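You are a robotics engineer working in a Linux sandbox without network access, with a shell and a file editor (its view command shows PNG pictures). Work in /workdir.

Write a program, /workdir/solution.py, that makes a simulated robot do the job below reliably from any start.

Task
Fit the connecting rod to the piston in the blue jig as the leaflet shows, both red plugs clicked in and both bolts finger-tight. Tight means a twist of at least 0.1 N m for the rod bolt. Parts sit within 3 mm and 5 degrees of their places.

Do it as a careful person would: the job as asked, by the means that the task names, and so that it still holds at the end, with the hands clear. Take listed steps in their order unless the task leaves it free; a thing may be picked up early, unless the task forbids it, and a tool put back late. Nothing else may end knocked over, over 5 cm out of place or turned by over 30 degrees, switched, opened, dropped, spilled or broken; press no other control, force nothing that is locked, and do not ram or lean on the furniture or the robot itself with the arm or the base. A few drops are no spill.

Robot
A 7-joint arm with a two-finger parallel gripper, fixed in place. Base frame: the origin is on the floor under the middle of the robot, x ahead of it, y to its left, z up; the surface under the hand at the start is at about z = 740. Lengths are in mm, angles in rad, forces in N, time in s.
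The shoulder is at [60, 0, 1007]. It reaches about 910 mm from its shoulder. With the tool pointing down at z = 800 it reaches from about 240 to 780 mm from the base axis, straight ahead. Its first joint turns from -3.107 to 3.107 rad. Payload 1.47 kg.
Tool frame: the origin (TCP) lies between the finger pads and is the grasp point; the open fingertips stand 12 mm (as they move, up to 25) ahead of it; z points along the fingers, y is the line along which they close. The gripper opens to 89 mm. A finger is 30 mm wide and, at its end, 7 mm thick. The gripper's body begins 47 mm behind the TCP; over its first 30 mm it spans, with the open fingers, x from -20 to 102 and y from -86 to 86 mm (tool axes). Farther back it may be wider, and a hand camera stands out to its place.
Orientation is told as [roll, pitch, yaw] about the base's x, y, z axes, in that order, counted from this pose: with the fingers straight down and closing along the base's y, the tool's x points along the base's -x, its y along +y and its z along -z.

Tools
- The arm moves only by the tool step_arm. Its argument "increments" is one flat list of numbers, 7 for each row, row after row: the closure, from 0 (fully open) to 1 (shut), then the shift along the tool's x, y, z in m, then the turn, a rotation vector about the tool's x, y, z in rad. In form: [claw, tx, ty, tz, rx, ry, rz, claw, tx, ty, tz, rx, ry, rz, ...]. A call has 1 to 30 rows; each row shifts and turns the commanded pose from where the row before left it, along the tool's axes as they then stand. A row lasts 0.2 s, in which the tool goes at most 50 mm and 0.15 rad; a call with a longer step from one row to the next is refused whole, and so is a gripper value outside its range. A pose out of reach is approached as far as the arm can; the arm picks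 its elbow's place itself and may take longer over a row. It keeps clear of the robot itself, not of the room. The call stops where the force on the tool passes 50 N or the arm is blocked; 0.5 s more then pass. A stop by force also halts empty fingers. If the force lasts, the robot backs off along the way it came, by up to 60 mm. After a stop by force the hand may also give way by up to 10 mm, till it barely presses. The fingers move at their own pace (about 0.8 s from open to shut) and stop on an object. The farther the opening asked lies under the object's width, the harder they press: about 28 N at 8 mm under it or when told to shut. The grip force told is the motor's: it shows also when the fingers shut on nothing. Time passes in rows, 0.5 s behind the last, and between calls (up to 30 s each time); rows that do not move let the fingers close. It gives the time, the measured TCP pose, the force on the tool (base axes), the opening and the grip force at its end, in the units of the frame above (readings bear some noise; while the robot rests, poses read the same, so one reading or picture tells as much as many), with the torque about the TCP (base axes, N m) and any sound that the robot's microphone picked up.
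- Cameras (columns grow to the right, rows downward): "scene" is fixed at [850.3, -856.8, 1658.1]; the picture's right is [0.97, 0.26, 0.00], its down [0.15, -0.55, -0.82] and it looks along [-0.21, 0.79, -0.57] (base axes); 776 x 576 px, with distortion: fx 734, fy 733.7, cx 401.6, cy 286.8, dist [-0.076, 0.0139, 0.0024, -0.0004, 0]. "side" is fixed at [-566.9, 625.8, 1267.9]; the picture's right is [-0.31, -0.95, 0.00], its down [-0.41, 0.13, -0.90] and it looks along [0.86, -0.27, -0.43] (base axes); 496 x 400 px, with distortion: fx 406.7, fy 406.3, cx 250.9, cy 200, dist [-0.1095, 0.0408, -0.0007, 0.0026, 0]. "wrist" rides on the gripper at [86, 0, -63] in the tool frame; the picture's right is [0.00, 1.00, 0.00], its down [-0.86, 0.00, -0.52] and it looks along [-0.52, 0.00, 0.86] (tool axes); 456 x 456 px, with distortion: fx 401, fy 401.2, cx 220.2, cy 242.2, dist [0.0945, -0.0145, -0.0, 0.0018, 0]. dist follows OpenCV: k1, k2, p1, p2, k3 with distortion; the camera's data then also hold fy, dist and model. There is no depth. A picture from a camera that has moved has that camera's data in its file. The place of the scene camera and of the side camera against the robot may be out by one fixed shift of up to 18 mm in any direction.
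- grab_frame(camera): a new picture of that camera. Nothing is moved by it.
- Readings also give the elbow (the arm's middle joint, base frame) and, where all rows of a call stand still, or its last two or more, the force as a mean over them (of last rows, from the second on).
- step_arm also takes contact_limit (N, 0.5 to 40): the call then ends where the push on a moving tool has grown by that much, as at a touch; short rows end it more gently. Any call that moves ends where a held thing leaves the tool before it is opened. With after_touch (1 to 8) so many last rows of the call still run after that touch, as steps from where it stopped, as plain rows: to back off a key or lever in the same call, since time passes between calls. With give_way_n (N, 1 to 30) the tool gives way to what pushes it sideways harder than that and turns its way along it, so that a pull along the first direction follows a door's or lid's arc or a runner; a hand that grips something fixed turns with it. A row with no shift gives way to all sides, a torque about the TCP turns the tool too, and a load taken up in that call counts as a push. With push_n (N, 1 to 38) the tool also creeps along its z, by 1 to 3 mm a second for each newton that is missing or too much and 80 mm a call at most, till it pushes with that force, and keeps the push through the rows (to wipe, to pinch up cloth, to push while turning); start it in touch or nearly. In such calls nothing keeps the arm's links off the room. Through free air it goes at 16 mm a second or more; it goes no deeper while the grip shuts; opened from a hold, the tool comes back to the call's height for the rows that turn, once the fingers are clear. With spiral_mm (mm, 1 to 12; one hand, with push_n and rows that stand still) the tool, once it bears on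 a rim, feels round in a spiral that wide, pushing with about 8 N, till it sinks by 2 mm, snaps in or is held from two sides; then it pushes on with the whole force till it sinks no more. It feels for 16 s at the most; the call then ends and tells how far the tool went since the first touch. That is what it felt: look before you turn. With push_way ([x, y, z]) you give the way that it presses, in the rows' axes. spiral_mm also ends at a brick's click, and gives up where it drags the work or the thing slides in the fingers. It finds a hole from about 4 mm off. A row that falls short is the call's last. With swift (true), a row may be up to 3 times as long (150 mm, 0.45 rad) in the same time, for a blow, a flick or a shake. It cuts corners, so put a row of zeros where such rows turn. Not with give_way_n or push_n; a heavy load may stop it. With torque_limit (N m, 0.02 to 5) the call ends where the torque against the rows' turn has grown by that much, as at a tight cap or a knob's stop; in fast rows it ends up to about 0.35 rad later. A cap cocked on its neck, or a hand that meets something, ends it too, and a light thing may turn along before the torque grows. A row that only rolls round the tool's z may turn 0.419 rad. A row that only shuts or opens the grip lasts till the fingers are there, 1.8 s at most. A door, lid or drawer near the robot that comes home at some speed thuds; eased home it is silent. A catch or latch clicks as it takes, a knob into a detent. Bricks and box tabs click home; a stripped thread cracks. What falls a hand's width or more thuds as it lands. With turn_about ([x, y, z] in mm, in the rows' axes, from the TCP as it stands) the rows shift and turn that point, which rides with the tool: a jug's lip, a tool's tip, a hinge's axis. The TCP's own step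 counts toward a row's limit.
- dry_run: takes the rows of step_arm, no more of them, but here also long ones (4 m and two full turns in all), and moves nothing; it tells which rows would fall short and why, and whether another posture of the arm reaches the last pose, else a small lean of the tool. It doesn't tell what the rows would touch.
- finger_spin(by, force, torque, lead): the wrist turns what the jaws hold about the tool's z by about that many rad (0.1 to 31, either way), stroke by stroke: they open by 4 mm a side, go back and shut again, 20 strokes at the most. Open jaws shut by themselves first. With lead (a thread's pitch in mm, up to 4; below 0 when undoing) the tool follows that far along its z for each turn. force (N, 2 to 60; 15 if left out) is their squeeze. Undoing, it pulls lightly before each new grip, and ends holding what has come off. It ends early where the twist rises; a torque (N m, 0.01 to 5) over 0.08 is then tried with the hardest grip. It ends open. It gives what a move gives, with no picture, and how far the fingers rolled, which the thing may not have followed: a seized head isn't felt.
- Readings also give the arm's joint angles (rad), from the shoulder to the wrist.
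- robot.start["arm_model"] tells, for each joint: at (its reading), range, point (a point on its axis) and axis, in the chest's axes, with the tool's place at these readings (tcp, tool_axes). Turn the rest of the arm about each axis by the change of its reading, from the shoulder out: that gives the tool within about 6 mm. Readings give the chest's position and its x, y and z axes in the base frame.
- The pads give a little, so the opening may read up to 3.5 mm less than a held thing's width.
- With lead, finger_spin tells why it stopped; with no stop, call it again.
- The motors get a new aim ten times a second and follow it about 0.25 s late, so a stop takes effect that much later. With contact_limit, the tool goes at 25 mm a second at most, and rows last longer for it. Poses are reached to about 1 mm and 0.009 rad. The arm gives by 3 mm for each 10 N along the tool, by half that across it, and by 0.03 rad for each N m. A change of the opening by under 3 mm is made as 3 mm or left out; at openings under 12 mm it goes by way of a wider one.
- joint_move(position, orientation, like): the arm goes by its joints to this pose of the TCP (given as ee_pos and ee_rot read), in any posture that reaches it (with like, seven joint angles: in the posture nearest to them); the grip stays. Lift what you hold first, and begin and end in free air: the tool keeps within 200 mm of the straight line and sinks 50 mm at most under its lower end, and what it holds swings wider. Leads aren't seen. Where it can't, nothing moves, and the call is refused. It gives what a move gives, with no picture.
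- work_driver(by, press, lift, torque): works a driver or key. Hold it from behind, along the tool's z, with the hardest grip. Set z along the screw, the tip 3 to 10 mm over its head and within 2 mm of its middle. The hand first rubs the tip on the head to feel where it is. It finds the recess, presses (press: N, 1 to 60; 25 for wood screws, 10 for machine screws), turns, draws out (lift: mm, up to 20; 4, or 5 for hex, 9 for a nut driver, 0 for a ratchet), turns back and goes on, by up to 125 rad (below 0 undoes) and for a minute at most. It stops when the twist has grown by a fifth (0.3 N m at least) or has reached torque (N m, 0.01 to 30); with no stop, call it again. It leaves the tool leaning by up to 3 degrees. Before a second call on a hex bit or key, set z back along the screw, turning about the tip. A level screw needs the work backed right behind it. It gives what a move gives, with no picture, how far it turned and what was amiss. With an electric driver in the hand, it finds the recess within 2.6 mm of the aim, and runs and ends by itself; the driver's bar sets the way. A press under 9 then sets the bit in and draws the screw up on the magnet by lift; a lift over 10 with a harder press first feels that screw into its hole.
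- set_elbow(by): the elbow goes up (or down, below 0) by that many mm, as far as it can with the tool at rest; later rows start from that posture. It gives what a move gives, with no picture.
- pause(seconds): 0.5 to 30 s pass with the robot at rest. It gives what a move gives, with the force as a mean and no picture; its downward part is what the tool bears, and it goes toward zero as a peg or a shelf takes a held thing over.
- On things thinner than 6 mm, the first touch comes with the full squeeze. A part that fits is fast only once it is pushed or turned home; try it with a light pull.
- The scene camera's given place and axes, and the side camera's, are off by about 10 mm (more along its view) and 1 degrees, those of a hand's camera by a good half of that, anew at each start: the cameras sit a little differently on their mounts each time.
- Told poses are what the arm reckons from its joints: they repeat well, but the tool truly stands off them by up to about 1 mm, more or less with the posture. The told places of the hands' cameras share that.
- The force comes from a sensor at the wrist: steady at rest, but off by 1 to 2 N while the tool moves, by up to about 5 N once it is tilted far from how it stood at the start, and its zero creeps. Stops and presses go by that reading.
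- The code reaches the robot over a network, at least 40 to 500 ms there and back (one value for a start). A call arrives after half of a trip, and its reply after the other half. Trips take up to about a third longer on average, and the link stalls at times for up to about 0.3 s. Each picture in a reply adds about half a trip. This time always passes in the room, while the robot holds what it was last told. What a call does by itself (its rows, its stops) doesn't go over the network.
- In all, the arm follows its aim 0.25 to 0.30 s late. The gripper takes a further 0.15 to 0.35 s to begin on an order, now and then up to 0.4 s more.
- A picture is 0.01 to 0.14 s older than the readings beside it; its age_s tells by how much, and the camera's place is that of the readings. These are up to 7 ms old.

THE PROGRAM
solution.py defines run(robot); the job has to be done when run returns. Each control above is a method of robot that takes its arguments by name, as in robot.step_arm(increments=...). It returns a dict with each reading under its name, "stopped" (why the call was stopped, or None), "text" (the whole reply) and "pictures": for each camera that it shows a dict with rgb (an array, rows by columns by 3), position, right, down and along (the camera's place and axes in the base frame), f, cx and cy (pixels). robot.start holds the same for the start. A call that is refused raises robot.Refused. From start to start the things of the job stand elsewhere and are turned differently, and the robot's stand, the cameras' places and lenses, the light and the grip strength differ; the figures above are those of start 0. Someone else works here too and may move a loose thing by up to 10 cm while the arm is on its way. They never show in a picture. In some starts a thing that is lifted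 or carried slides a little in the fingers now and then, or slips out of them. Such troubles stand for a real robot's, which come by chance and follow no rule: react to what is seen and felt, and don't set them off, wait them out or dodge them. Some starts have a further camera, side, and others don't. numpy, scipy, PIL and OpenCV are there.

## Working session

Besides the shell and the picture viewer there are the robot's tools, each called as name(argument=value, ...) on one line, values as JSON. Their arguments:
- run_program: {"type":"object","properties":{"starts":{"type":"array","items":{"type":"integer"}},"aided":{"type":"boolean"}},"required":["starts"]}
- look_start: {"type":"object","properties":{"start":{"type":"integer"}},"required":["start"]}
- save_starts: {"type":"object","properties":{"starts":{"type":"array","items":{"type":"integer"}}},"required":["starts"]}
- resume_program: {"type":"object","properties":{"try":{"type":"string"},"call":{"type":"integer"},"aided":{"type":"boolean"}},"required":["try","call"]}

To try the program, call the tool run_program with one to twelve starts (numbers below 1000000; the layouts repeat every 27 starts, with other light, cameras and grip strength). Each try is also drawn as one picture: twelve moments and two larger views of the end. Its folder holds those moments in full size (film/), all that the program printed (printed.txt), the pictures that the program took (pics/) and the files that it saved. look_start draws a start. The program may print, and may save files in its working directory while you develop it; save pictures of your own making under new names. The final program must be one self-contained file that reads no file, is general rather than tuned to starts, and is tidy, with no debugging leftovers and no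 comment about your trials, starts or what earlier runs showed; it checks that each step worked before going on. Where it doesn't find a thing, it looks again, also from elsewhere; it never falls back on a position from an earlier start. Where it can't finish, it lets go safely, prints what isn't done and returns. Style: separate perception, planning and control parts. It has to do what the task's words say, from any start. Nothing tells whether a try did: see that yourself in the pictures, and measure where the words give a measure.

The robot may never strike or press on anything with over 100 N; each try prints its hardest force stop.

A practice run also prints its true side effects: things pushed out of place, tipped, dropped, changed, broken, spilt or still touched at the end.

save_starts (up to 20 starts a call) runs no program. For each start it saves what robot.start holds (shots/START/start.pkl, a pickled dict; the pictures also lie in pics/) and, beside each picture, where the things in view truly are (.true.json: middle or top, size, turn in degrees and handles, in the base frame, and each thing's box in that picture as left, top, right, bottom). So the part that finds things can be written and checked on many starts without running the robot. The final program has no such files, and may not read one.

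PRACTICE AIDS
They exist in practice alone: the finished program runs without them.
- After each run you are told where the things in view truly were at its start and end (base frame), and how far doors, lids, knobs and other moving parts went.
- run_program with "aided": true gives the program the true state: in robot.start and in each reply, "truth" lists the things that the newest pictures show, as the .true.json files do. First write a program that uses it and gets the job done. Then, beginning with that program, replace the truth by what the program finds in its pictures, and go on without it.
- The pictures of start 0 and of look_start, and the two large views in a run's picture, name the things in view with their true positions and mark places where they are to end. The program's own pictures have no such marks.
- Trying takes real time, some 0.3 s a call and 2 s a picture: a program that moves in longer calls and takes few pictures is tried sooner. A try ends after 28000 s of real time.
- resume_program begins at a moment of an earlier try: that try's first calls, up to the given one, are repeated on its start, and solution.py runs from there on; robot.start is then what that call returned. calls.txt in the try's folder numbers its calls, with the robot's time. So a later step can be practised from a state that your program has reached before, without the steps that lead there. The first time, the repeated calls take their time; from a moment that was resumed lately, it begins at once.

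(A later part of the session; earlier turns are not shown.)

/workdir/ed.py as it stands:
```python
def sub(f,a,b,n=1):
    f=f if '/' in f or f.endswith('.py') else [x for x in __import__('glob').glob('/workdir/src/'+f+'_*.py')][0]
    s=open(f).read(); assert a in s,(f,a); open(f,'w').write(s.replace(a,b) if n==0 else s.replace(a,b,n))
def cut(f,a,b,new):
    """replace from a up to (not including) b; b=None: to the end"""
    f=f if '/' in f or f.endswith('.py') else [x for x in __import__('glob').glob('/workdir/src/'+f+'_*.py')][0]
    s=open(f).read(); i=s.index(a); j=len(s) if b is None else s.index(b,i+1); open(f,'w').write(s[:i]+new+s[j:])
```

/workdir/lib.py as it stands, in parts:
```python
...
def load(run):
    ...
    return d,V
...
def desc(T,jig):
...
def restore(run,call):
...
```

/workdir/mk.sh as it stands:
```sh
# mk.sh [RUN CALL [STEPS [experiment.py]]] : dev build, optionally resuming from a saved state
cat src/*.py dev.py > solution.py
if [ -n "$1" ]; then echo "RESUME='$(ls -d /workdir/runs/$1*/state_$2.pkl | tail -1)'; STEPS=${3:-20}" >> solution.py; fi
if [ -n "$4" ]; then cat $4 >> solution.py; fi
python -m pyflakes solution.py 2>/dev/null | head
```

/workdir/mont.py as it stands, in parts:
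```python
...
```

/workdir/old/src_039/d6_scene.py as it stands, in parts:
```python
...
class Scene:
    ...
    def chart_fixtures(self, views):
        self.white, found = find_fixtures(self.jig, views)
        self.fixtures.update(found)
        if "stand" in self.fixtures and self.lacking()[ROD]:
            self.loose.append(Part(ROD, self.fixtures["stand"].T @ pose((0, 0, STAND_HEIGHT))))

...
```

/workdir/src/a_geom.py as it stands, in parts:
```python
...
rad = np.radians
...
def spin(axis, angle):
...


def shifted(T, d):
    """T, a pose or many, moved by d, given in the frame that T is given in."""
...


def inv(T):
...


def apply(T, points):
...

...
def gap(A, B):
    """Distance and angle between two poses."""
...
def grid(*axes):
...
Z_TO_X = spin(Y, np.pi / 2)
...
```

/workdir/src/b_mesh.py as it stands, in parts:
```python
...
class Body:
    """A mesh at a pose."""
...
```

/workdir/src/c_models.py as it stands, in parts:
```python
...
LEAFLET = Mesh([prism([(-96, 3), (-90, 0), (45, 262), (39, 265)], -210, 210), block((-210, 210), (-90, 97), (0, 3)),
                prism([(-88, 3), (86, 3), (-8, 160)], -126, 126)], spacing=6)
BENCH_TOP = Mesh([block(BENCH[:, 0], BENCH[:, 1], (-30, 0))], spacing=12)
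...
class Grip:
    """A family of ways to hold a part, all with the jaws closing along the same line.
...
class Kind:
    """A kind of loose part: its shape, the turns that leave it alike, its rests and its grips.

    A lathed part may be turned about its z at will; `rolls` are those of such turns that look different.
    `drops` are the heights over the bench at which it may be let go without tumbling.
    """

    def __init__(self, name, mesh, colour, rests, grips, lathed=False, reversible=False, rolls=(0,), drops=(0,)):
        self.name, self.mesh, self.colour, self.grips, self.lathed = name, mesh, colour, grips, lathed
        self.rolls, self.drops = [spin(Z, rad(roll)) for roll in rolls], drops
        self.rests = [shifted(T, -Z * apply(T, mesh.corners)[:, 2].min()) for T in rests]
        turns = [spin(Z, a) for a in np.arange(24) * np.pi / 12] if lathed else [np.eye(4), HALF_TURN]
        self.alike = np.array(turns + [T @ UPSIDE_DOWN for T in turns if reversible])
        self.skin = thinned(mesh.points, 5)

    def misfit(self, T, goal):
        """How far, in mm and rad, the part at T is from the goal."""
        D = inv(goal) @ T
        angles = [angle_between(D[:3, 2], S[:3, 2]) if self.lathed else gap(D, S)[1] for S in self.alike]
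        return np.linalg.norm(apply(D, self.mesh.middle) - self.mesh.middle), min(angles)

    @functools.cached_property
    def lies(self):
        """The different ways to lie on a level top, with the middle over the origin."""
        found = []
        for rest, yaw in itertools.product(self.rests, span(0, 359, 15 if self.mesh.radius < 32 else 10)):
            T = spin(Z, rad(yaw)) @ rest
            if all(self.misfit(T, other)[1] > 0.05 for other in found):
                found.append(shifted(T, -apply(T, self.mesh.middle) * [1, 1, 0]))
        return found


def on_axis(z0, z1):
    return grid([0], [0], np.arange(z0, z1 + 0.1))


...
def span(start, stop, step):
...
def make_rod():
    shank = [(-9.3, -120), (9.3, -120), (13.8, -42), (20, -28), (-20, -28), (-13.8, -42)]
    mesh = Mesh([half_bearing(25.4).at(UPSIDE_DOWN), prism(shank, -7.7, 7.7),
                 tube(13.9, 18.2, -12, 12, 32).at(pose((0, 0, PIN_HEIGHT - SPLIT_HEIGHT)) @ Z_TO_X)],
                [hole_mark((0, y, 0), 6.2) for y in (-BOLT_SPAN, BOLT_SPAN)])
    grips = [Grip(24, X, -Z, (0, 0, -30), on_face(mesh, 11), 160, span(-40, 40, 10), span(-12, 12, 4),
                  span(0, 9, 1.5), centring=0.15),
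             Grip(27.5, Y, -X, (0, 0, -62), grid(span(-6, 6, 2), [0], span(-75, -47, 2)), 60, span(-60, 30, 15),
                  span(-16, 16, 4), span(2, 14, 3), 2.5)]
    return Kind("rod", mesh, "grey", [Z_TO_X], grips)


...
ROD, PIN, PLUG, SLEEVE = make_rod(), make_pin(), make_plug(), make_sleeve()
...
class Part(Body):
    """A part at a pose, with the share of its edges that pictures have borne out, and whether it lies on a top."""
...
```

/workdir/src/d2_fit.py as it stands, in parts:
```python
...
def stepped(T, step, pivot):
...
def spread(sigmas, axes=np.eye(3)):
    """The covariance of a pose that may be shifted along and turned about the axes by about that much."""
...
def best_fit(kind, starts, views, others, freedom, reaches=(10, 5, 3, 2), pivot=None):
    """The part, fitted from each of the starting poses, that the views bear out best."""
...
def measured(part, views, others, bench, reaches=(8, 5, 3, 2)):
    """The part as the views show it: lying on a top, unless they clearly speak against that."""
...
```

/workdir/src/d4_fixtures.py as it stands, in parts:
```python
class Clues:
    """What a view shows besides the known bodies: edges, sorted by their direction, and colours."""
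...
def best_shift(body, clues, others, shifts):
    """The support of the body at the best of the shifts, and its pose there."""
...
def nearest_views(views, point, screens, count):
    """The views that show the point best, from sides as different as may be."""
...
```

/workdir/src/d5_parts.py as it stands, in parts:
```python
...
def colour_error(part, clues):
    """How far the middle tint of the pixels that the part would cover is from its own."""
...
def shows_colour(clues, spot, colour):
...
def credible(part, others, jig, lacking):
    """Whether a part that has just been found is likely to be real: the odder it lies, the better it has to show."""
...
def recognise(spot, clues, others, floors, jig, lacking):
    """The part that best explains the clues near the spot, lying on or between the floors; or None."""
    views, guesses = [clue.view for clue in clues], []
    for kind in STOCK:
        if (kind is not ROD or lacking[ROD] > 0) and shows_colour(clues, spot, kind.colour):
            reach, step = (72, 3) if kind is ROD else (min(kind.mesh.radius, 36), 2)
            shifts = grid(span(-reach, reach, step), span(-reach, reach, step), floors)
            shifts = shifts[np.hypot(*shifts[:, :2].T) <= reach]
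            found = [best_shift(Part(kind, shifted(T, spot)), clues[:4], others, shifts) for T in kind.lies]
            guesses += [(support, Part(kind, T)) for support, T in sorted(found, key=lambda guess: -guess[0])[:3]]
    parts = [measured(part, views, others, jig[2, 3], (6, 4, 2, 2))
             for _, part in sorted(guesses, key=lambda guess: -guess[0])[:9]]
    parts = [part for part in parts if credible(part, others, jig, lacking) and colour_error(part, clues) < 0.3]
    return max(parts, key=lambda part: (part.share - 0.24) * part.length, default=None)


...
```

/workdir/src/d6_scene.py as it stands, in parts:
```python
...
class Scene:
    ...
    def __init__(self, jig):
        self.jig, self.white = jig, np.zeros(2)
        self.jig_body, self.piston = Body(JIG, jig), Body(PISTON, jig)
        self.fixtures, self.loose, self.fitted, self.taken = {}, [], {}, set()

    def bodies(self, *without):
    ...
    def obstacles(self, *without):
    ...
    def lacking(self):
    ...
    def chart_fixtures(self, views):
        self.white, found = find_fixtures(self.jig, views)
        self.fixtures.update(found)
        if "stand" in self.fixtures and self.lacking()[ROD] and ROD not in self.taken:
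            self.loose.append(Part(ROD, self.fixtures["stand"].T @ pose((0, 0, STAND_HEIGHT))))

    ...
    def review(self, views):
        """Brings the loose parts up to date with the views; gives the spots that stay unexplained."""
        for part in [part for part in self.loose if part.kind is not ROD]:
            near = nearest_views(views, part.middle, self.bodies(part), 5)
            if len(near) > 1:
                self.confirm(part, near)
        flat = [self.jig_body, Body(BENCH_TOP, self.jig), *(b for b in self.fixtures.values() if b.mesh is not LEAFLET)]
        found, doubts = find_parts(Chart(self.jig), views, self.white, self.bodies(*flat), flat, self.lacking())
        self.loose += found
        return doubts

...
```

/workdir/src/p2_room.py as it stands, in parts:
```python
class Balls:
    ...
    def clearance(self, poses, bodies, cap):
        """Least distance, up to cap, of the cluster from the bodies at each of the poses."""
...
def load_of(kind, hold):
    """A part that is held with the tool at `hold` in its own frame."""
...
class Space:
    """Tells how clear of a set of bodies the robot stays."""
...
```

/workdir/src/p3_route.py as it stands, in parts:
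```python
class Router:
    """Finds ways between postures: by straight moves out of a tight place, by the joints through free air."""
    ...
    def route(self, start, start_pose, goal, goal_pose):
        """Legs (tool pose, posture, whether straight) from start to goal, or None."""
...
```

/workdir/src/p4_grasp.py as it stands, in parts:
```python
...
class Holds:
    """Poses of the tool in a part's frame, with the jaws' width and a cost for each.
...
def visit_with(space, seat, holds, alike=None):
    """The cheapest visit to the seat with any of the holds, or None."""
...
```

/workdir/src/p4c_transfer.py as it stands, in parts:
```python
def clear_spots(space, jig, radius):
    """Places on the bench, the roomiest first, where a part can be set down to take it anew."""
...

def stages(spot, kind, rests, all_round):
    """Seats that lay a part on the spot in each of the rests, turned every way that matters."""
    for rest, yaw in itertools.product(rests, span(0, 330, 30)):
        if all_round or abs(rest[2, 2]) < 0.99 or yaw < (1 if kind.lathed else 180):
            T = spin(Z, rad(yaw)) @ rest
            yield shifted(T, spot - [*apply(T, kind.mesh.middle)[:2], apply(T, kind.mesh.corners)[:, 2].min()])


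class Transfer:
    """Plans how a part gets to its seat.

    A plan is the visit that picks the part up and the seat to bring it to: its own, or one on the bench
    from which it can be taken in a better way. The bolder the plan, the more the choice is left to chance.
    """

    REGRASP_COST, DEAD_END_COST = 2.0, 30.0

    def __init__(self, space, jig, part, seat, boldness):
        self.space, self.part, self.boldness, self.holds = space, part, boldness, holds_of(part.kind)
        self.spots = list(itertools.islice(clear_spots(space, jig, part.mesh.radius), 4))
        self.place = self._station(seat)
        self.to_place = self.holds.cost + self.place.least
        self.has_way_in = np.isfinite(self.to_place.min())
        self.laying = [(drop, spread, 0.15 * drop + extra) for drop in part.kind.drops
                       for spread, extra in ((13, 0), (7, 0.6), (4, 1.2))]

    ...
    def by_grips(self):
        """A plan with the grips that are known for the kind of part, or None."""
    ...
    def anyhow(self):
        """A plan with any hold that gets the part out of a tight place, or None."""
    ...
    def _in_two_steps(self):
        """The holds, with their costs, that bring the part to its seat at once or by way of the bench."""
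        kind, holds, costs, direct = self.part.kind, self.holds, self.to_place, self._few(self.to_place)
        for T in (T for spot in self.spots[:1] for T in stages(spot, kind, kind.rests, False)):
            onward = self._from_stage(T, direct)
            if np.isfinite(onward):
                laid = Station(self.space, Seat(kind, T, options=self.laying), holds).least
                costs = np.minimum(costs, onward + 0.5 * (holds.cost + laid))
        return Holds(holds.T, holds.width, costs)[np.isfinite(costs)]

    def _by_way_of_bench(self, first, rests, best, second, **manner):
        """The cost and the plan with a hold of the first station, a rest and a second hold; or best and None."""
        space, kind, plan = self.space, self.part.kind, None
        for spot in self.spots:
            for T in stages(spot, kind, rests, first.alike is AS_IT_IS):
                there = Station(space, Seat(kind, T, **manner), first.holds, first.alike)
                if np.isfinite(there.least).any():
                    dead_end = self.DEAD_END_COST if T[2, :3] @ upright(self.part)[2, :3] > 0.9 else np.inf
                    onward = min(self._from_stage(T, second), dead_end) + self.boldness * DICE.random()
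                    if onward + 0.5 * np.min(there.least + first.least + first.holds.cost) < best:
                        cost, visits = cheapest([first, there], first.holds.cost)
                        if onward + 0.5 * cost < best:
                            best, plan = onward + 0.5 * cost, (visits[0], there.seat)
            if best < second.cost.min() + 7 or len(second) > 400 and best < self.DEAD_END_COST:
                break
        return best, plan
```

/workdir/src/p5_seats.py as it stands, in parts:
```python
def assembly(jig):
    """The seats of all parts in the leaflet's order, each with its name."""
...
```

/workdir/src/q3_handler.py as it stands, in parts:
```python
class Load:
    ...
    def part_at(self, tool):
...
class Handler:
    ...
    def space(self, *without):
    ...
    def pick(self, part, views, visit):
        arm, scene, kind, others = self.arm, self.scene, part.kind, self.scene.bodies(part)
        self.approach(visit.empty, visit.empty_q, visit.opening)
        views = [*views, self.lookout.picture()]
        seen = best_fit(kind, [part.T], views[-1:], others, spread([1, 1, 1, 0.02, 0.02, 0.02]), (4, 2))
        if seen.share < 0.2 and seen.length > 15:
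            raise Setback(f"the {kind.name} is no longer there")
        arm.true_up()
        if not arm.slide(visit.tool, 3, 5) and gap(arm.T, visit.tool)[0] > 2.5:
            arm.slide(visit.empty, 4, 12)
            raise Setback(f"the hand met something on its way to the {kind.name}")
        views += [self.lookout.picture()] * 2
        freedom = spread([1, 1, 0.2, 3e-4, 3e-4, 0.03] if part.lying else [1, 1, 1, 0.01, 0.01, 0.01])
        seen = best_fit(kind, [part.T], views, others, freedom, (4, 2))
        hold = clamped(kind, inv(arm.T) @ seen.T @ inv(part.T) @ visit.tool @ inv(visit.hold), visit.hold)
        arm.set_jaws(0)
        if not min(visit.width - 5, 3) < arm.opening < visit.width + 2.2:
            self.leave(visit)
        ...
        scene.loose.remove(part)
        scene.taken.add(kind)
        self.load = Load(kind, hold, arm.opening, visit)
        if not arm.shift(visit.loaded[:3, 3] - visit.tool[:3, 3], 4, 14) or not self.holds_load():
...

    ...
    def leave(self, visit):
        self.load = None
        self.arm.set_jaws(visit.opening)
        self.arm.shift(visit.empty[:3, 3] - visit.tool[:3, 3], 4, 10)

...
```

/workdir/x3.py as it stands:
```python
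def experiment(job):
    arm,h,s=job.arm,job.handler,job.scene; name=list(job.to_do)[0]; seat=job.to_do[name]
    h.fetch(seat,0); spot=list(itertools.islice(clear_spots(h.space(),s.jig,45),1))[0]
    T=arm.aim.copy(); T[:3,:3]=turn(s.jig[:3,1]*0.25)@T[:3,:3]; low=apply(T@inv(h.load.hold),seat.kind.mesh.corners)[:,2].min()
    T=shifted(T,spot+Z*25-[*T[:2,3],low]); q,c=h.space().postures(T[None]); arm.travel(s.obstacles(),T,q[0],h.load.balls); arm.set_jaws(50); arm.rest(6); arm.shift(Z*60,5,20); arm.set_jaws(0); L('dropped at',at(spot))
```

```bash
cd /workdir; head -32 runs/042_start8/log.txt | cut -c1-200; python pics.py 042 14 15 -o
```

```text
confirm True rod [152.8  20.1 168.7] z[-0.  0.  1.] 0.61 by 0.8 mm 0.1 deg [c102 p1]
plan ('[152.8  20.1 162.1] tilt 0 lean 0 cam 105', 'w 24.0 op 37', '') 0s
picked op 24.0 refit 0.5 mm 0.1 deg [c113 p3]
dropped at [ 400. -127.    0.]
recover [ 398.9 -127.5  230. ] F[-0.1  0.1 -0.4] op 0.0  [c119 p3]
== rod 0.0 [c120 p3] clock 194 real 50 cpu 2
  confirm False rod [152.7  20.2 168.3] z[-0. -0.  1.] 0.00 by 0.0 mm 0.0 deg [c126 p5]
  search rod [152.9  20.3  91.5]
      confirm True plug [ 286.4 -108.4   27.1] z[-1.    0.01 -0.01] 0.42 by 2.8 mm 0.7 deg [c154 p11]
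      confirm True pin [  36.9 -113.4   13.8] lying 0.54 by 0.1 mm 0.2 deg [c154 p11]
      confirm True shell [148.2 -99.   27. ] lying 0.57 by 0.4 mm 0.1 deg [c154 p11]
      confirm True cap [407.9 112.6  -0.7] z[-0.01 -0.02  1.  ] 0.41 by 7.5 mm 1.2 deg [c154 p11]
      confirm True sleeve [ 54.9 125.4   8.5] lying 0.52 by 1.0 mm 0.0 deg [c154 p11]
    review 6 new: rod [292.2 -50.5  23.8] z[-0.5   0.86  0.08] 0.51; shell [148.3 -99.   27.1] lying 0.63 doubts [[261.0, -115.0], [237.0, -133.0], [60.0, -73.0]] lacking [] 25s [c154 p11]
  confirm True rod [292.8 -49.7  23.8] z[-0.5   0.87  0.07] 0.58 by 1.0 mm 0.6 deg [c164 p13]
  plan None 0s
  ROUGH None 38s
  SHOVE None 0s
  !!! there is no way to take the rod [c164 p13]
== rod 0.5 [c164 p13] clock 291 real 193 cpu 68
  confirm True rod [292.6 -49.6  23.9] z[-0.5   0.87  0.07] 0.58 by 0.2 mm 0.1 deg [c170 p15]
  plan None 0s
  SHOVE None 0s
  ROUGH None 39s
  SHOVE None 0s
  !!! there is no way to take the rod [c170 p15]
== rod 1.0 [c170 p15] clock 327 real 258 cpu 108
  confirm True rod [292.6 -49.7  23.9] z[-0.5   0.87  0.07] 0.56 by 0.2 mm 0.2 deg [c177 p17]
  plan None 0s
  ROUGH None 40s
  SHOVE None 0s
  !!! there is no way to take the rod [c177 p17]
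```

View /workdir/v/a.png

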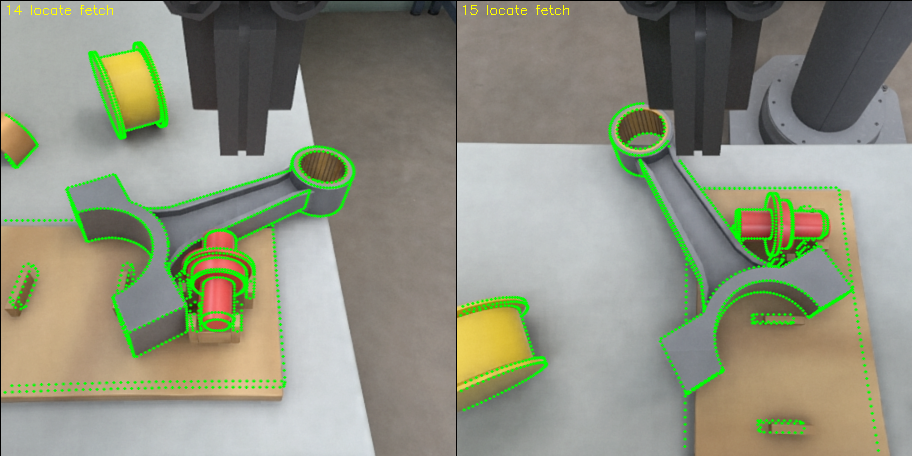

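```bash
cd /workdir; python - <<'E'
from ed import *
sub('d6',"self.lacking()[ROD] and ROD not in self.taken:","self.lacking()[ROD]:")
sub('d6',"self.fixtures, self.loose, self.fitted, self.taken = {}, [], {}, set()","self.fixtures, self.loose, self.fitted, self.rod_fell = {}, [], {}, False")
sub('d6',"if part.kind is not ROD]:","if part.kind is not ROD or self.rod_fell]:")
sub('q3',"        scene.taken.add(kind)\n","")
sub('q3',"""                self.load = None
                self.scene.loose.append(load.part_at(load.origin.tool))
""","""                self.load, self.scene.rod_fell, arm.bumped = None, True, True
""")
sub('c',"""                  span(-16, 16, 4), span(2, 14, 3), 2.5)]
""","""                  span(-16, 16, 4), span(2, 14, 3), 2.5),
             Grip(24.5, Y, -X, (0, 0, -90), grid(span(-6, 6, 2), [0], span(-103, -75, 2)), 60, span(-60, 30, 15),
                  span(-12, 12, 4), span(2, 14, 3), 4.5)]
""")
f='/workdir/src/p4c_transfer.py'
cut(f,"def stages(","class Transfer",'''def stages(space, spot, kind, rests, all_round=False):
    """Poses that lay a part on the spot, clear of all else, in each of the rests and turned every way that matters."""
    skin = load_of(kind, np.eye(4))
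    for rest, yaw in itertools.product(rests, span(0, 330, 30)):
        if all_round or abs(rest[2, 2]) < 0.99 or yaw < (1 if kind.lathed else 180):
            T = spin(Z, rad(yaw)) @ rest
            T = shifted(T, spot - [*apply(T, kind.mesh.middle)[:2], apply(T, kind.mesh.corners)[:, 2].min()])
            if skin.clearance(shifted(T, 6 * Z)[None], space.bodies, 5)[0] > 4:
                yield T


''')
sub(f,"stages(spot, kind, kind.rests, False))","stages(self.space, spot, kind, kind.rests))")
sub(f,"for T in stages(spot, kind, rests,","for T in stages(space, spot, kind, rests,")
sub(f,"clear_spots(space, jig, part.mesh.radius)","clear_spots(space, jig, min(part.mesh.radius, 50))")
E
cat > t35.py <<'E'
exec(open('/workdir/lib.py').read())
K,s=restore('042',170); part=[p for p in s.loose if p.kind is ROD][0]; seat=assembly(s.jig)['rod']; space=Space(K,s.obstacles(part)); jig=s.jig
for k in range(4):
    t0=time.time(); t=Transfer(space,jig,part,seat,0); print('to_place',[ (w,t.to_place[t.holds.width==w].min().round(1)) for w in np.unique(t.holds.width)],len(t.spots))
    p=t.by_grips() or t.anyhow()
    if not p: print('none'); break
    v,g=p; w=visit_with(space,g,Holds(v.hold,v.width))
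    print(desc(v.tool,jig),'w',v.width,v.hold[:3,3].round(),'|',desc(w.tool,jig),'SEAT' if g is seat else (apply(inv(jig),g.T[:3,3]).round(),g.T[2,:3].round()),'%.1fs'%(time.time()-t0),flush=True)
    if g is seat:
        r=Router(space,v.width,load_of(ROD,v.hold)).route(v.loaded_q,v.loaded,w.loaded_q,w.loaded); print(r and len(r), gap(w.loaded,w.tool)); break
    part=Part(ROD,g.T)
E
export OMP_NUM_THREADS=1 OPENBLAS_NUM_THREADS=1; python t35.py;  tail -1 v/plan.txt | cut -c1-30; grep -E 'NO|LOOP|Error' v/plan.txt | cut -c1-170
```

```text
to_place [(np.float64(24.0), np.float64(0.7)), (np.float64(24.5), np.float64(5.5)), (np.float64(27.5), np.float64(4.3))] 4
tilt 41 lean   1 cam  119 w 24.5 [-22.   0. -79.] | tilt 45 lean  -0 cam  180 SEAT 1.2s
2 (np.float64(155.0), np.float64(0.0))
21 right plug   [ 290. -117.] 
3 front bolt LOOP
9 front bolt [138. 141.   7.] NO PLAN 25.2
15 right plug   [ 275. -100.] pick tilt 14 lean   0 cam    0 w 15.5 op 13 | put 7.2 tilt 75 lean -75 cam   -7 gap 0  t 1.5 5.2 J NOROUTE 
15 front sleeve [ -3. 130.   8.] NO PLAN 36.5
16 front bolt [82. 28.  7.] NO PLAN 50.1
18 front sleeve [  8. 113.   8.] NO PLAN 39.4
```

```bash
cd /workdir; sh mk.sh 034_start8 93 2 x3.py
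```

```text
(no output)
```

resume_program(try="034_start8", call=93, aided=true)

```text
start 8: the program ran to its end; ended at 721 s after 231 calls; force stops 0; side effects: none; picture: runs/043_start8/film.png
truly, at the start (base frame, mm): connecting rod middle [656.0, -143.0, 831.0], turned -75.0 degrees; rod bearing cap middle [747.0, -390.0, 757.0], turned 6.0 degrees; bare piston middle [636.0, 10.0, 790.0], turned -90.0 degrees; gudgeon pin middle [523.0, -27.0, 754.0], turned 93.0 degrees; bearing shell middle [537.0, -138.0, 753.0], turned 59.0 degrees; bearing shell middle [686.0, -391.0, 753.0], turned -105.0 degrees; yellow transit core middle [592.0, -420.0, 768.0], turned 26.0 degrees; dowel sleeve middle [568.0, 224.0, 756.0], turned -66.0 degrees; dowel sleeve middle [761.0, -44.0, 748.0], turned 99.0 degrees; red pin plug middle [624.0, 220.0, 767.0], turned 83.0 degrees; red pin plug middle [529.0, -276.0, 767.0], turned 83.0 degrees; rod bolt middle [503.0, 273.0, 747.0], turned 130.0 degrees; rod bolt middle [501.0, 216.0, 747.0], turned 175.0 degrees; orange rod stand middle [666.0, -140.0, 816.0], turned -75.0 degrees
truly, at the end (base frame, mm): connecting rod middle [543.0, -404.0, 752.0], turned 6.0 degrees; rod bearing cap middle [747.0, -390.0, 757.0], turned 6.0 degrees; bare piston middle [636.0, 10.0, 790.0], turned -90.0 degrees; gudgeon pin middle [523.0, -27.0, 754.0], turned 93.0 degrees; bearing shell middle [537.0, -138.0, 753.0], turned 59.0 degrees; bearing shell middle [686.0, -391.0, 753.0], turned -105.0 degrees; yellow transit core middle [726.0, -479.0, 768.0], turned 139.0 degrees; dowel sleeve middle [568.0, 224.0, 756.0], turned -66.0 degrees; red pin plug middle [624.0, 220.0, 767.0], turned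 83.0 degrees; red pin plug middle [529.0, -275.0, 767.0], turned 84.0 degrees; rod bolt middle [503.0, 273.0, 747.0], turned 130.0 degrees; rod bolt middle [501.0, 216.0, 747.0], turned 175.0 degrees; narrow parts board middle [619.0, -278.0, 753.0], turned -90.0 degrees; orange rod stand middle [665.0, -140.0, 816.0], turned -75.0 degrees
dev stop
```

```bash
cd /workdir; grep -v 'confirm True' runs/043_start8/log.txt | head -30 | cut -c1-220; grep 'confirm.* rod' runs/043_start8/log.txt
```

```text
plan ('[152.9  20.  162.4] tilt 0 lean 0 cam 105', 'w 24.0 op 37', '') 1s
picked op 24.0 refit 0.5 mm 0.1 deg [c113 p3]
dropped at [ 400. -127.    0.]
recover [ 398.7 -127.5  229.5] F[-0.2  0.1 -0.4] op 0.0  [c119 p3]
search None None
  fixtures stand [153.  21.] wide board [-213.   10.] narrow board [288. -17.] leaflet [-578.   31.] 3s
    confirm False rod [152.2  20.2 169. ] z[-0. -0.  1.] 0.00 by 0.0 mm 0.0 deg [c175 p19]
  review 16 new:  doubts [[399.0, -148.0], [390.0, -130.0], [384.0, -112.0], [378.0, -97.0], [378.0, -145.0], [354.0, -22.0], [372.0, -82.0], [405.0, -163.0]] lacking ['rod'] 42s [c175 p19]
  review 3 new:  doubts [[402.0, -154.0], [387.0, -124.0], [396.0, -139.0], [381.0, -109.0], [375.0, -94.0], [336.0, -82.0], [369.0, -76.0], [336.0, -127.0]] lacking ['rod'] 34s [c186 p22]
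  review 3 new:  doubts [[384.0, -145.0], [375.0, -97.0], [354.0, -49.0], [369.0, -76.0], [402.0, -148.0], [384.0, -118.0], [348.0, -34.0], [396.0, -133.0]] lacking ['rod'] 33s [c197 p25]
  review 3 new:  doubts [[384.0, -109.0], [399.0, -145.0], [363.0, -58.0], [375.0, -88.0], [396.0, -22.0], [390.0, -124.0], [369.0, -73.0], [393.0, -40.0]] lacking ['rod'] 33s [c208 p28]
  review 3 new:  doubts [[399.0, -16.0], [378.0, -115.0], [381.0, -85.0], [393.0, -40.0], [363.0, -130.0], [342.0, -31.0], [339.0, -49.0], [342.0, -67.0]] lacking ['rod'] 40s [c223 p31]
== rod 0.0 [c223 p31] clock 450 real 456 cpu 190
  search rod None
    fixtures stand [152.  20.] wide board [-213.    9.] narrow board [288. -17.] leaflet [-578.   30.] 3s
      confirm False rod [152.6  20.  168.9] z[ 0. -0.  1.] 0.00 by 0.0 mm 0.0 deg [c279 p47]
    review 16 new:  doubts [[357.0, -142.0], [384.0, -133.0], [366.0, -127.0], [387.0, -7.0], [384.0, -115.0], [387.0, -82.0], [390.0, -40.0], [363.0, -157.0]] lacking ['rod'] 45s [c279 p47]
    review 3 new:  doubts [[384.0, -142.0], [354.0, -145.0], [384.0, -124.0], [363.0, -160.0], [366.0, -133.0], [384.0, -94.0], [387.0, -73.0], [336.0, -130.0]] lacking ['rod'] 37s [c290 p50]
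    review 3 new:  doubts [[381.0, -142.0], [387.0, -127.0], [384.0, -109.0], [363.0, -133.0], [384.0, -85.0], [342.0, -37.0], [342.0, -55.0], [396.0, -34.0]] lacking ['rod'] 28s [c301 p53]
    review 3 new:  doubts [[387.0, -151.0], [384.0, -133.0], [366.0, -133.0], [384.0, -106.0], [384.0, -85.0], [339.0, -40.0], [378.0, -40.0], [339.0, -82.0]] lacking ['rod'] 34s [c313 p56]
    review 3 new:  doubts [[396.0, -10.0], [396.0, -121.0], [339.0, -82.0], [342.0, 38.0], [342.0, 56.0], [339.0, 83.0], [411.0, -76.0], [339.0, -40.0]] lacking ['rod'] 32s [c323 p59]
  !!! no rod is to be seen [c323 p59]
FINAL
end [c323 p59] clock 720 real 852 cpu 373
confirm True rod [152.9  20.  168.9] z[-0.  0.  1.] 0.60 by 0.7 mm 0.2 deg [c102 p1]
    confirm False rod [152.2  20.2 169. ] z[-0. -0.  1.] 0.00 by 0.0 mm 0.0 deg [c175 p19]
      confirm False rod [152.6  20.  168.9] z[ 0. -0.  1.] 0.00 by 0.0 mm 0.0 deg [c279 p47]
```

```bash
cd /workdir; sed -n '/^class Clues/,/^def best_shift/p' src/d*.py | head -50; cat > t36.py <<'E'
exec(open('/workdir/lib.py').read())
K,s=restore('043',223); d,V=load('043'); J=s.jig
flat=[s.jig_body,Body(BENCH_TOP,J),*(b for b in s.fixtures.values() if b.mesh is not LEAFLET)]
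tr=[t for v in V[4:23] for t in v.truth or [] if t['name']=='connecting rod'][-1]; print(apply(inv(J),tr['centre']),tr.get('tilt'))
for views,sp in ((V[4:20],(399,-148)),(V[4:20],(384,-112)),(V[20:23],(387,-124))):
    spot=apply(J,[*sp,0]); others=s.bodies()+[flat[1]]
    clues=[Clues(v,s.white,s.bodies(*flat),flat) for v in nearest_views(views,spot+12*Z,others,6)]
    shifts=grid(span(-72,72,3),span(-72,72,3),[0]); shifts=shifts[np.hypot(*shifts[:,:2].T)<=72]
    f=sorted([best_shift(Part(ROD,shifted(T,spot)),clues[:4],others,shifts) for T in ROD.lies],key=lambda g:-g[0])[:4]
    print(len(ROD.lies),len(clues),shows_colour(clues,spot,'grey'))
    for sup,T in f:
        p=measured(Part(ROD,T),[c.view for c in clues],others,J[2,3],(6,4,2,2))
        print(' %.1f'%sup,apply(inv(J),Part(ROD,T).middle).round(),'->',apply(inv(J),p.middle).round(),'%.2f'%p.share,p.lying,credible(p,others,J,s.lacking()),'%.2f'%colour_error(p,clues))
E
export OMP_NUM_THREADS=1 OPENBLAS_NUM_THREADS=1; python t36.py
```

```text
class Clues:
    """What a view shows besides the known bodies: edges, sorted by their direction, and colours."""

    DIRECTIONS = 8

    def __init__(self, view, white, solid, flat):
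        """Things may lie on the flat bodies, but not on the solid ones."""
        self.view, self.tints = view, view.tints - white
        known = cv2.dilate(view.silhouette([*solid, *view.fingers]).astype(np.uint8), np.ones((5, 5)))
        self.open = (known == 0) & ~view.silhouette([Body(s, body.T) for body in flat for s in body.mesh.solids[1:]])
        for body in flat:
            Outline(view, body, [other for other in flat if other is not body]).draw(known, 4)
        self.unknown = known == 0
        gx, gy = view.gradients
        xx, xy, yy = (np.einsum("ijk,ijk->ij", a, b) for a, b in ((gx, gx), (gx, gy), (gy, gy)))
        floor = 1.0 + np.median(np.sqrt(xx + yy))
        self.edges = []
        for angle in np.arange(self.DIRECTIONS) * np.pi / self.DIRECTIONS:
            across = np.maximum(xx * math.cos(angle) ** 2 + xy * math.sin(2 * angle) + yy * math.sin(angle) ** 2, 0)
            clear = np.maximum(np.sqrt(across) - 1.5 * np.sqrt(np.abs(xx + yy - across)) - floor, 0) * self.unknown
            self.edges.append(cv2.GaussianBlur(cv2.dilate(clear / (clear + 6), np.ones((3, 3))), (0, 0), 1.0))
        self.edges = np.array(self.edges)

    def explain(self, body):
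        """Takes the edges of a body that has been found out of the clues."""
        covered = cv2.dilate(self.view.silhouette([body]).astype(np.uint8), np.ones((5, 5))) > 0
        self.edges[:, covered], self.unknown[covered] = 0, False

    def support(self, body, others, shifts):
        """For each shift of the body, how far its outline runs along edges, less what chance would give."""
        outline = Outline(self.view, body, [*others, *self.view.fingers])
        some = slice(None, None, 1 + len(outline.uv) // 70)
        uv = outline.uv[some] + np.einsum("nij,sj->sni", outline.slopes[some], shifts, optimize=True)
        column, row = np.moveaxis(np.clip(np.rint(uv).astype(int), 0, self.view.size - 1), 2, 0)
        angles = np.arctan2(*outline.normals[some].T[::-1])
        direction = np.rint(angles / np.pi * self.DIRECTIONS).astype(int) % self.DIRECTIONS
        found = self.edges[direction, row, column] - np.where(self.unknown[row, column], 0.3, 0.1)
        return found @ outline.weights[some] * some.step


def best_shift(body, clues, others, shifts):
[377.42 -99.55  33.76] 76
36 4 True
 -49.0 [ 363. -103.   12.] -> [ 363. -103.   14.] 0.14 True False 0.03
 -58.2 [ 375. -106.   12.] -> [ 374. -105.   14.] 0.11 True False 0.03
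 -62.4 [360. -91.  12.] -> [360. -91.  14.] 0.13 True False 0.03
 -63.3 [ 375. -115.   12.] -> [ 374. -114.   14.] 0.10 True False 0.02
36 4 True
 -49.5 [ 363. -103.   12.] -> [ 363. -103.   14.] 0.14 True False 0.03
 -50.8 [390. -94.  12.] -> [392. -95.  14.] 0.15 True False 0.02
 -72.0 [ 372. -106.   12.] -> [ 372. -106.   14.] 0.13 True False 0.02
 -87.3 [360. -91.  12.] -> [360. -91.  14.] 0.13 True False 0.03
36 3 True
 -180.5 [ 366. -106.   12.] -> [ 368. -107.   14.] 0.11 True False 0.03
 -188.8 [414. -61.  12.] -> [416. -62.  11.] 0.05 False False 0.02
 -189.1 [ 402. -103.   12.] -> [ 401. -103.   12.] 0.11 False False 0.01
 -200.2 [ 399. -106.   12.] -> [ 399. -105.   14.] 0.13 False False 0.02
```

```bash
cd /workdir; python - <<'E'
from ed import *
cut('c',"    @functools.cached_property\n    def lies","def on_axis",'''    @functools.cached_property
    def lies(self):
        """The different ways to lie on a level top, a long part also with an end propped up; the middle over the origin."""
        found, props = [], (0, -7, 7, -14, 14) if self.mesh.radius > 60 else [0]
        for rest, prop, yaw in itertools.product(self.rests, props, span(0, 359, 15 if self.mesh.radius < 32 else 10)):
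            T = spin(Z, rad(yaw)) @ spin(Y, rad(prop)) @ rest
            if prop or all(self.misfit(T, other)[1] > 0.05 for other in found):
                found.append(shifted(T, [*-apply(T, self.mesh.middle)[:2], -apply(T, self.mesh.corners)[:, 2].min()]))
        return found


''')
sub('d5',"reach, step = (72, 3) if kind is ROD","reach, step = (56, 4) if kind is ROD")
E
sed -i 's/span(-72,72,3),span(-72,72,3)/span(-56,56,4),span(-56,56,4)/; s/<=72/<=56/' t36.py
export OMP_NUM_THREADS=1 OPENBLAS_NUM_THREADS=1; time python t36.py | tail -15; tail -1 v/plan.txt | cut -c1-30
```

```text
184 4 True
 -40.4 [ 375. -104.   30.] -> [ 374. -103.   35.] 0.18 False False 0.03
 -44.9 [ 383. -112.   30.] -> [ 384. -112.   32.] 0.14 False False 0.03
 -50.7 [ 367. -104.   12.] -> [ 363. -103.   14.] 0.14 True False 0.03
 -51.5 [ 375. -104.   21.] -> [ 376. -104.   22.] 0.12 True False 0.03
184 4 True
 -26.2 [ 376. -100.   30.] -> [ 377. -100.   30.] 0.15 False False 0.03
 -44.5 [ 372. -100.   21.] -> [373. -99.  22.] 0.14 True False 0.02
 -54.6 [ 364. -104.   12.] -> [ 363. -103.   14.] 0.15 True False 0.03
 -54.7 [392. -96.  12.] -> [392. -95.  14.] 0.15 True False 0.02
184 3 True
 -151.9 [ 379. -116.   30.] -> [ 379. -117.   32.] 0.13 False False 0.05
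 -160.7 [ 371. -100.   30.] -> [ 371. -101.   30.] 0.12 False False 0.03
 -172.0 [ 375. -112.   21.] -> [ 374. -113.   22.] 0.12 False False 0.03
 -173.4 [367. -88.  30.] -> [366. -85.  30.] 0.15 False False 0.04
26 front bolt   [445. -78.] pi
real	0m10.701s
user	0m10.606s
sys	0m0.124s
```

```bash
cd /workdir; cat >> t36.py <<'E'
    for sup,T in f[:2]:
        ax=T[:3,2]
        p=best_fit(ROD,[stepped(T,np.r_[0,0,0,ax*a],ROD.mesh.middle) for a in(-.5,-.25,0,.25,.5)],[c.view for c in clues],others,spread([8,8,8,.2,.2,.2]),(14,10,6,4,2,2))
        print('  wide',apply(inv(J),p.middle).round(),'%.2f'%p.share,p.T[2,:3].round(2))
E
export OMP_NUM_THREADS=1 OPENBLAS_NUM_THREADS=1; python t36.py | grep wide;  grep -E 'NO|LOOP|Error' v/plan.txt | cut -c1-170 | tail -n +6; grep 'right plug' v/plan.txt | awk '{for(i=1;i<=NF;i++) if($i=="put") printf "%s:%s%s ", $1,$(i+1),($0~/STAGE/?"S":"")}'
```

```text
  wide [ 374. -102.   35.] 0.19 [-0.95 -0.15  0.29]
  wide [ 380. -109.   28.] 0.15 [-0.88  0.4  -0.26]
  wide [ 374. -102.   35.] 0.19 [-0.95 -0.15  0.29]
  wide [ 372. -102.   24.] 0.16 [-0.93  0.33  0.14]
  wide [ 380. -118.   32.] 0.15 [-0.96  0.08 -0.28]
  wide [ 373. -102.   30.] 0.15 [-0.98  0.16 -0.09]
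18 front sleeve [  8. 113.   8.] NO PLAN 39.4
0:2.7 1:1.9 2:1.9 3:2.0 4:2.6 5:2.0 6:1.9 7:2.0 8:1.9 9:1.9 10:3.1 11:3.0 12:2.1 13:1.7 14:1.9 15:7.2 16:1.9 17:1.9 18:1.9 19:2.0 20:1.9 21:2.4 22:4.1 23:1.9 24:2.1 25:1.9 26:2.1 
```

```bash
cd /workdir; python pics.py 043 20 21 22 -o
```

```text
(no output)
```

View /workdir/v/a.png

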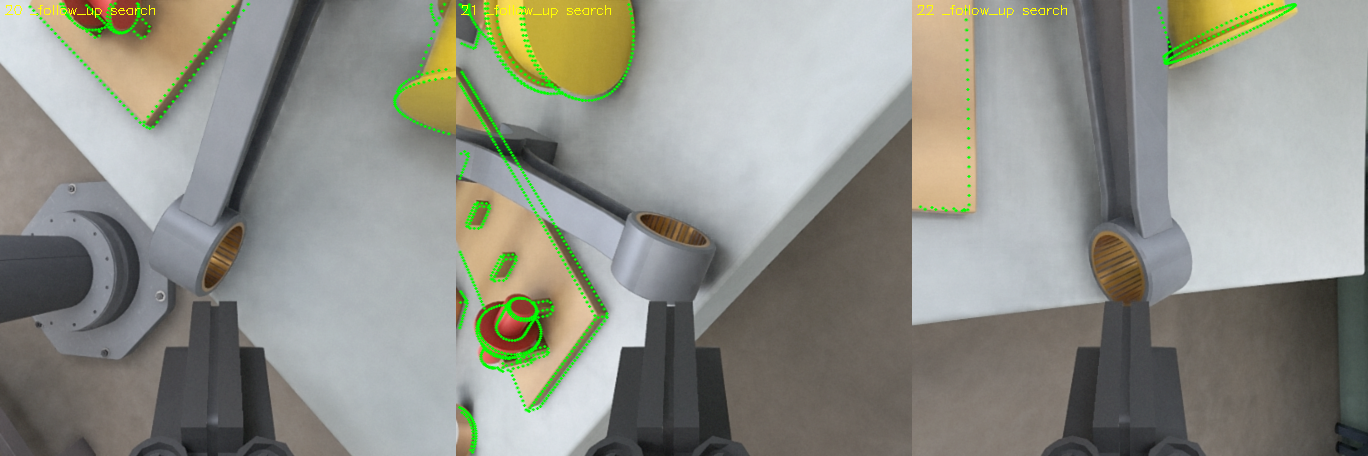

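```bash
cd /workdir; python - <<'E'
from ed import *
cut('c',"    @functools.cached_property\n    def lies","def on_axis",'''    @functools.cached_property
    def lies(self):
        """The different ways to lie on a level top, or to lean on something, with the middle over the origin."""
        found, yaws = [], [spin(Z, rad(yaw)) for yaw in span(0, 359, 15 if self.mesh.radius < 32 else 10)]
        for T in (yaw @ rest for rest in self.rests for yaw in yaws):
            if all(self.misfit(T, other)[1] > 0.05 for other in found):
                found.append(T)
        found += [yaw @ lean for lean in self.leans for yaw in yaws]
        return [shifted(T, [*-apply(T, self.mesh.middle)[:2], -apply(T, self.mesh.corners)[:, 2].min()]) for T in found]


''')
sub('c',"rolls=(0,), drops=(0,)):","rolls=(0,), drops=(0,),\n                 leans=()):")
sub('c',"self.rolls, self.drops = [spin(Z, rad(roll)) for roll in rolls], drops","self.rolls, self.drops, self.leans = [spin(Z, rad(roll)) for roll in rolls], drops, leans")
sub('c',"without tumbling.\n","without tumbling, and\n    `leans` are the ways, besides its rests, in which it may be found after a fall.\n")
sub('c','''    return Kind("rod", mesh, "grey", [Z_TO_X], grips)''','''    leans = [spin(Y, rad(90 - rise)) @ spin(Z, rad(roll))
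             for roll, rise in ((0, 9), (0, -9), (25, 6), (-25, 6), (55, 11), (-55, 11), (90, 14))]
    return Kind("rod", mesh, "grey", [Z_TO_X], grips, leans=leans)''')
E
export OMP_NUM_THREADS=1 OPENBLAS_NUM_THREADS=1; python t36.py | grep -v wide | head -16; cat t24.py; grep -E '^(9|16) front bolt|^15 (front sleeve|right plug)' v/plan.txt | cut -c1-180
```

```text
[377.42 -99.55  33.76] 76
295 4 True
 139.6 [ 379. -104.   32.] -> [376. -99.  34.] 0.51 False True 0.05
 27.9 [ 379. -104.   32.] -> [ 377. -103.   28.] 0.17 False False 0.05
 3.4 [ 375. -100.   32.] -> [376. -99.  34.] 0.51 False True 0.05
 -24.1 [387. -96.  32.] -> [387. -94.  35.] 0.19 False False 0.03
295 4 True
 231.3 [ 376. -100.   32.] -> [376. -99.  34.] 0.51 False True 0.05
 -4.6 [372. -92.  32.] -> [374. -92.  33.] 0.20 False False 0.05
 -22.7 [ 376. -100.   32.] -> [376. -99.  34.] 0.51 False True 0.05
 -29.7 [384. -96.  32.] -> [385. -95.  35.] 0.18 False False 0.03
295 3 True
 45.8 [ 379. -104.   32.] -> [ 378. -102.   34.] 0.37 False False 0.06
 -101.6 [367. -76.  33.] -> [368. -77.  35.] 0.09 False False 0.04
 -122.9 [ 379. -112.   32.] -> [ 379. -113.   32.] 0.14 False False 0.05
 -123.0 [363. -84.  33.] -> [363. -84.  35.] 0.21 False False 0.05
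exec(open('/workdir/lib.py').read())
def state_near(st,p,stage):
    """scene when the step `stage` begins; the part nearest p is the one asked for"""
    K,jig,fixed,parts=scene_of(st); done=[]
    me=min(parts,key=lambda x:np.linalg.norm(apply(inv(jig),x.middle)[:2]-p)); parts.remove(me)
    for n,seat in assembly(jig).items():
        if n==stage: return jig,Space(K,[*fixed.values(),*parts,*done]),me,seat
        c=[x for x in parts if x.kind is seat.kind]
        if c: parts.remove(c[0])
        done.append(Part(seat.kind,seat.T))
CASES={5:((81,6),'front bolt'),16:((82,28),'front bolt'),9:((138,141),'front bolt'),12:((-238,131),'front bolt'),8:((54,125),'front sleeve'),13:((44,115),'front sleeve'),15:((-3,131),'front sleeve'),18:((9,112),'front sleeve')}
def draw(jig,space,part,tool=None,opening=20,half=260,size=480):
    c=apply(inv(jig),part.middle); ims=[]
    for ax in((0,1,2),(0,2,1)):
        im=np.full((size,size,3),255,np.uint8); s=size/(2*half); o=np.array([c[0],0 if ax[1]==1 else 200])
        P=lambda p:np.round(((p[...,list(ax[:2])]-o)*[s,-s]+size/2)).astype(np.int32)
        tris=[(t,b) for b in [*space.bodies,part] if b.mesh not in(ROOM,PEDESTAL) for t in apply(inv(jig)@b.T,b.mesh.triangles)]
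        for t,b in sorted(tris,key=lambda x:x[0][:,ax[2]].mean()*(1 if ax[2]==2 else -1)):
            g=int(np.clip(220-t[:,2].mean()*.8,30,230)); cv2.fillConvexPoly(im,P(t),(0,0,255) if b is part else (g,g,g))
        if ax[1]==1: cv2.line(im,tuple(P(np.array([-999,WALL,0]))),tuple(P(np.array([999,WALL,0]))),(0,120,0),1); cv2.circle(im,tuple(P(apply(inv(jig),space.kinematics.shoulder))),5,(255,0,0),-1)
        if tool is not None:
            for B in [*bulk(float(opening)),blades(float(opening))]:
                for p,r in zip(apply(inv(jig)@tool,B.centres),B.radii): cv2.circle(im,tuple(P(p)),int(r*s),(255,100,0),1)
        ims.append(im)
    return np.vstack(ims)
if __name__=='__main__':
  ims=[]
  for st,(p,stage) in CASES.items():
    jig,space,part,seat=state_near(st,np.array(p),stage); t=time.time()
    h=holds_of(part.kind); pick=Station(space,Seat(part.kind,upright(part)),h); r=rough_holds(space,part)
    print(st,part.kind.name,apply(inv(jig),part.T[:3,3]).round(),(jig[:3,:3].T@part.T[:3,2]).round(2),'shoulder',apply(inv(jig),space.kinematics.shoulder).round(),'regular',np.isfinite(pick.least).sum(),'rough',len(r),'%.0fs'%(time.time()-t),desc(part.T@r.T[0],jig) if len(r) else '',flush=True)
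    ims.append(draw(jig,space,part,part.T@r.T[0] if len(r) else None,r.width[0]+4 if len(r) else 20,size=400))
  cv2.imwrite('v/a.png',np.vstack([np.hstack(ims[:4]),np.hstack(ims[4:])]))
9 front bolt [138. 141.   7.] NO PLAN 25.2
15 right plug   [ 275. -100.] pick tilt 14 lean   0 cam    0 w 15.5 op 13 | put 7.2 tilt 75 lean -75 cam   -7 gap 0  t 1.5 5.2 J NOROUTE 
15 front sleeve [ -3. 130.   8.] NO PLAN 36.5
16 front bolt [82. 28.  7.] NO PLAN 50.1
```

```bash
cd /workdir; export OMP_NUM_THREADS=1 OPENBLAS_NUM_THREADS=1; cat t29.py | head -30; timeout 570 python t24.py
```

```text
__name__='x'; exec(open('/workdir/t24.py').read())
def rs(r): return ''.join('L' if l[2] else 'J' for l in r) if r else 'NOROUTE'
for st in map(int,sys.argv[1:]):
  p,stage=CASES[st]; jig,space,part,seat=state_near(st,np.array(p),stage); K=space.kinematics
  q0=np.array([heading(jig[:3,3]),-.3,0,1.95,0,np.pi+.3-1.95,0]); T0=K.forward(q0)[0][0]
  for rep in range(3):
    t=time.time(); print(st,'shifts',[(b@jig[:3,:2]).round().astype(int).tolist() for b in roomier_shifts(space,part)[:12]],'%.0fs'%(time.time()-t),flush=True)
    t=time.time(); r=plan_shove(space,part)
    if not r: print(st,'NO SHOVE %.0fs'%(time.time()-t),flush=True); break
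    T,q,op,by=r; print(st,'shove',(by@jig[:3,:2]).round(),desc(T,jig),'op',op,'bulk %.1f'%space.of_bulk(T[None],op,10)[0],'%.0fs'%(time.time()-t),rs(Router(Space(K,[*space.bodies,part]),op,None).route(q0,T0,q,T)),flush=True)
    part.T=shifted(part.T,by-3*unit(by)); plan=plan_transfer(space,jig,part,seat,0)
    if plan: print(st,'then',desc(plan[0].tool,jig),plan[0].opening,'bulk %.1f'%space.of_bulk(plan[0].tool[None],float(plan[0].opening),10)[0],'direct' if plan[1] is seat else 'stage',flush=True); break
5 bolt [82. 18.  8.] [0.1  0.99 0.13] shoulder [ 160. -576.  266.] regular 0 rough 25 44s tilt  2 lean  -2 cam    2
16 bolt [82. 15.  8.] [-0.02 -0.99  0.13] shoulder [ 260. -477.  268.] regular 0 rough 0 48s 
9 bolt [144. 130.   8.] [ 0.46 -0.88  0.13] shoulder [ 202. -594.  266.] regular 0 rough 0 22s 
12 bolt [-247.  140.    8.] [-0.71  0.7   0.13] shoulder [ -48. -494.  267.] regular 0 rough 26 24s tilt 19 lean   0 cam  -58
8 sleeve [ 54. 125.   8.] [-0.  0.  1.] shoulder [  10. -576.  267.] regular 0 rough 5 32s tilt 17 lean   3 cam  -63
13 sleeve [ 44. 114.   8.] [-0. -0.  1.] shoulder [  52. -543.  266.] regular 0 rough 0 32s 
15 sleeve [ -3. 130.   8.] [0. 0. 1.] shoulder [ -91. -425.  267.] regular 0 rough 0 27s 
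18 sleeve [  8. 113.   8.] [0. 0. 1.] shoulder [ 252. -544.  267.] regular 0 rough 0 33s 
```

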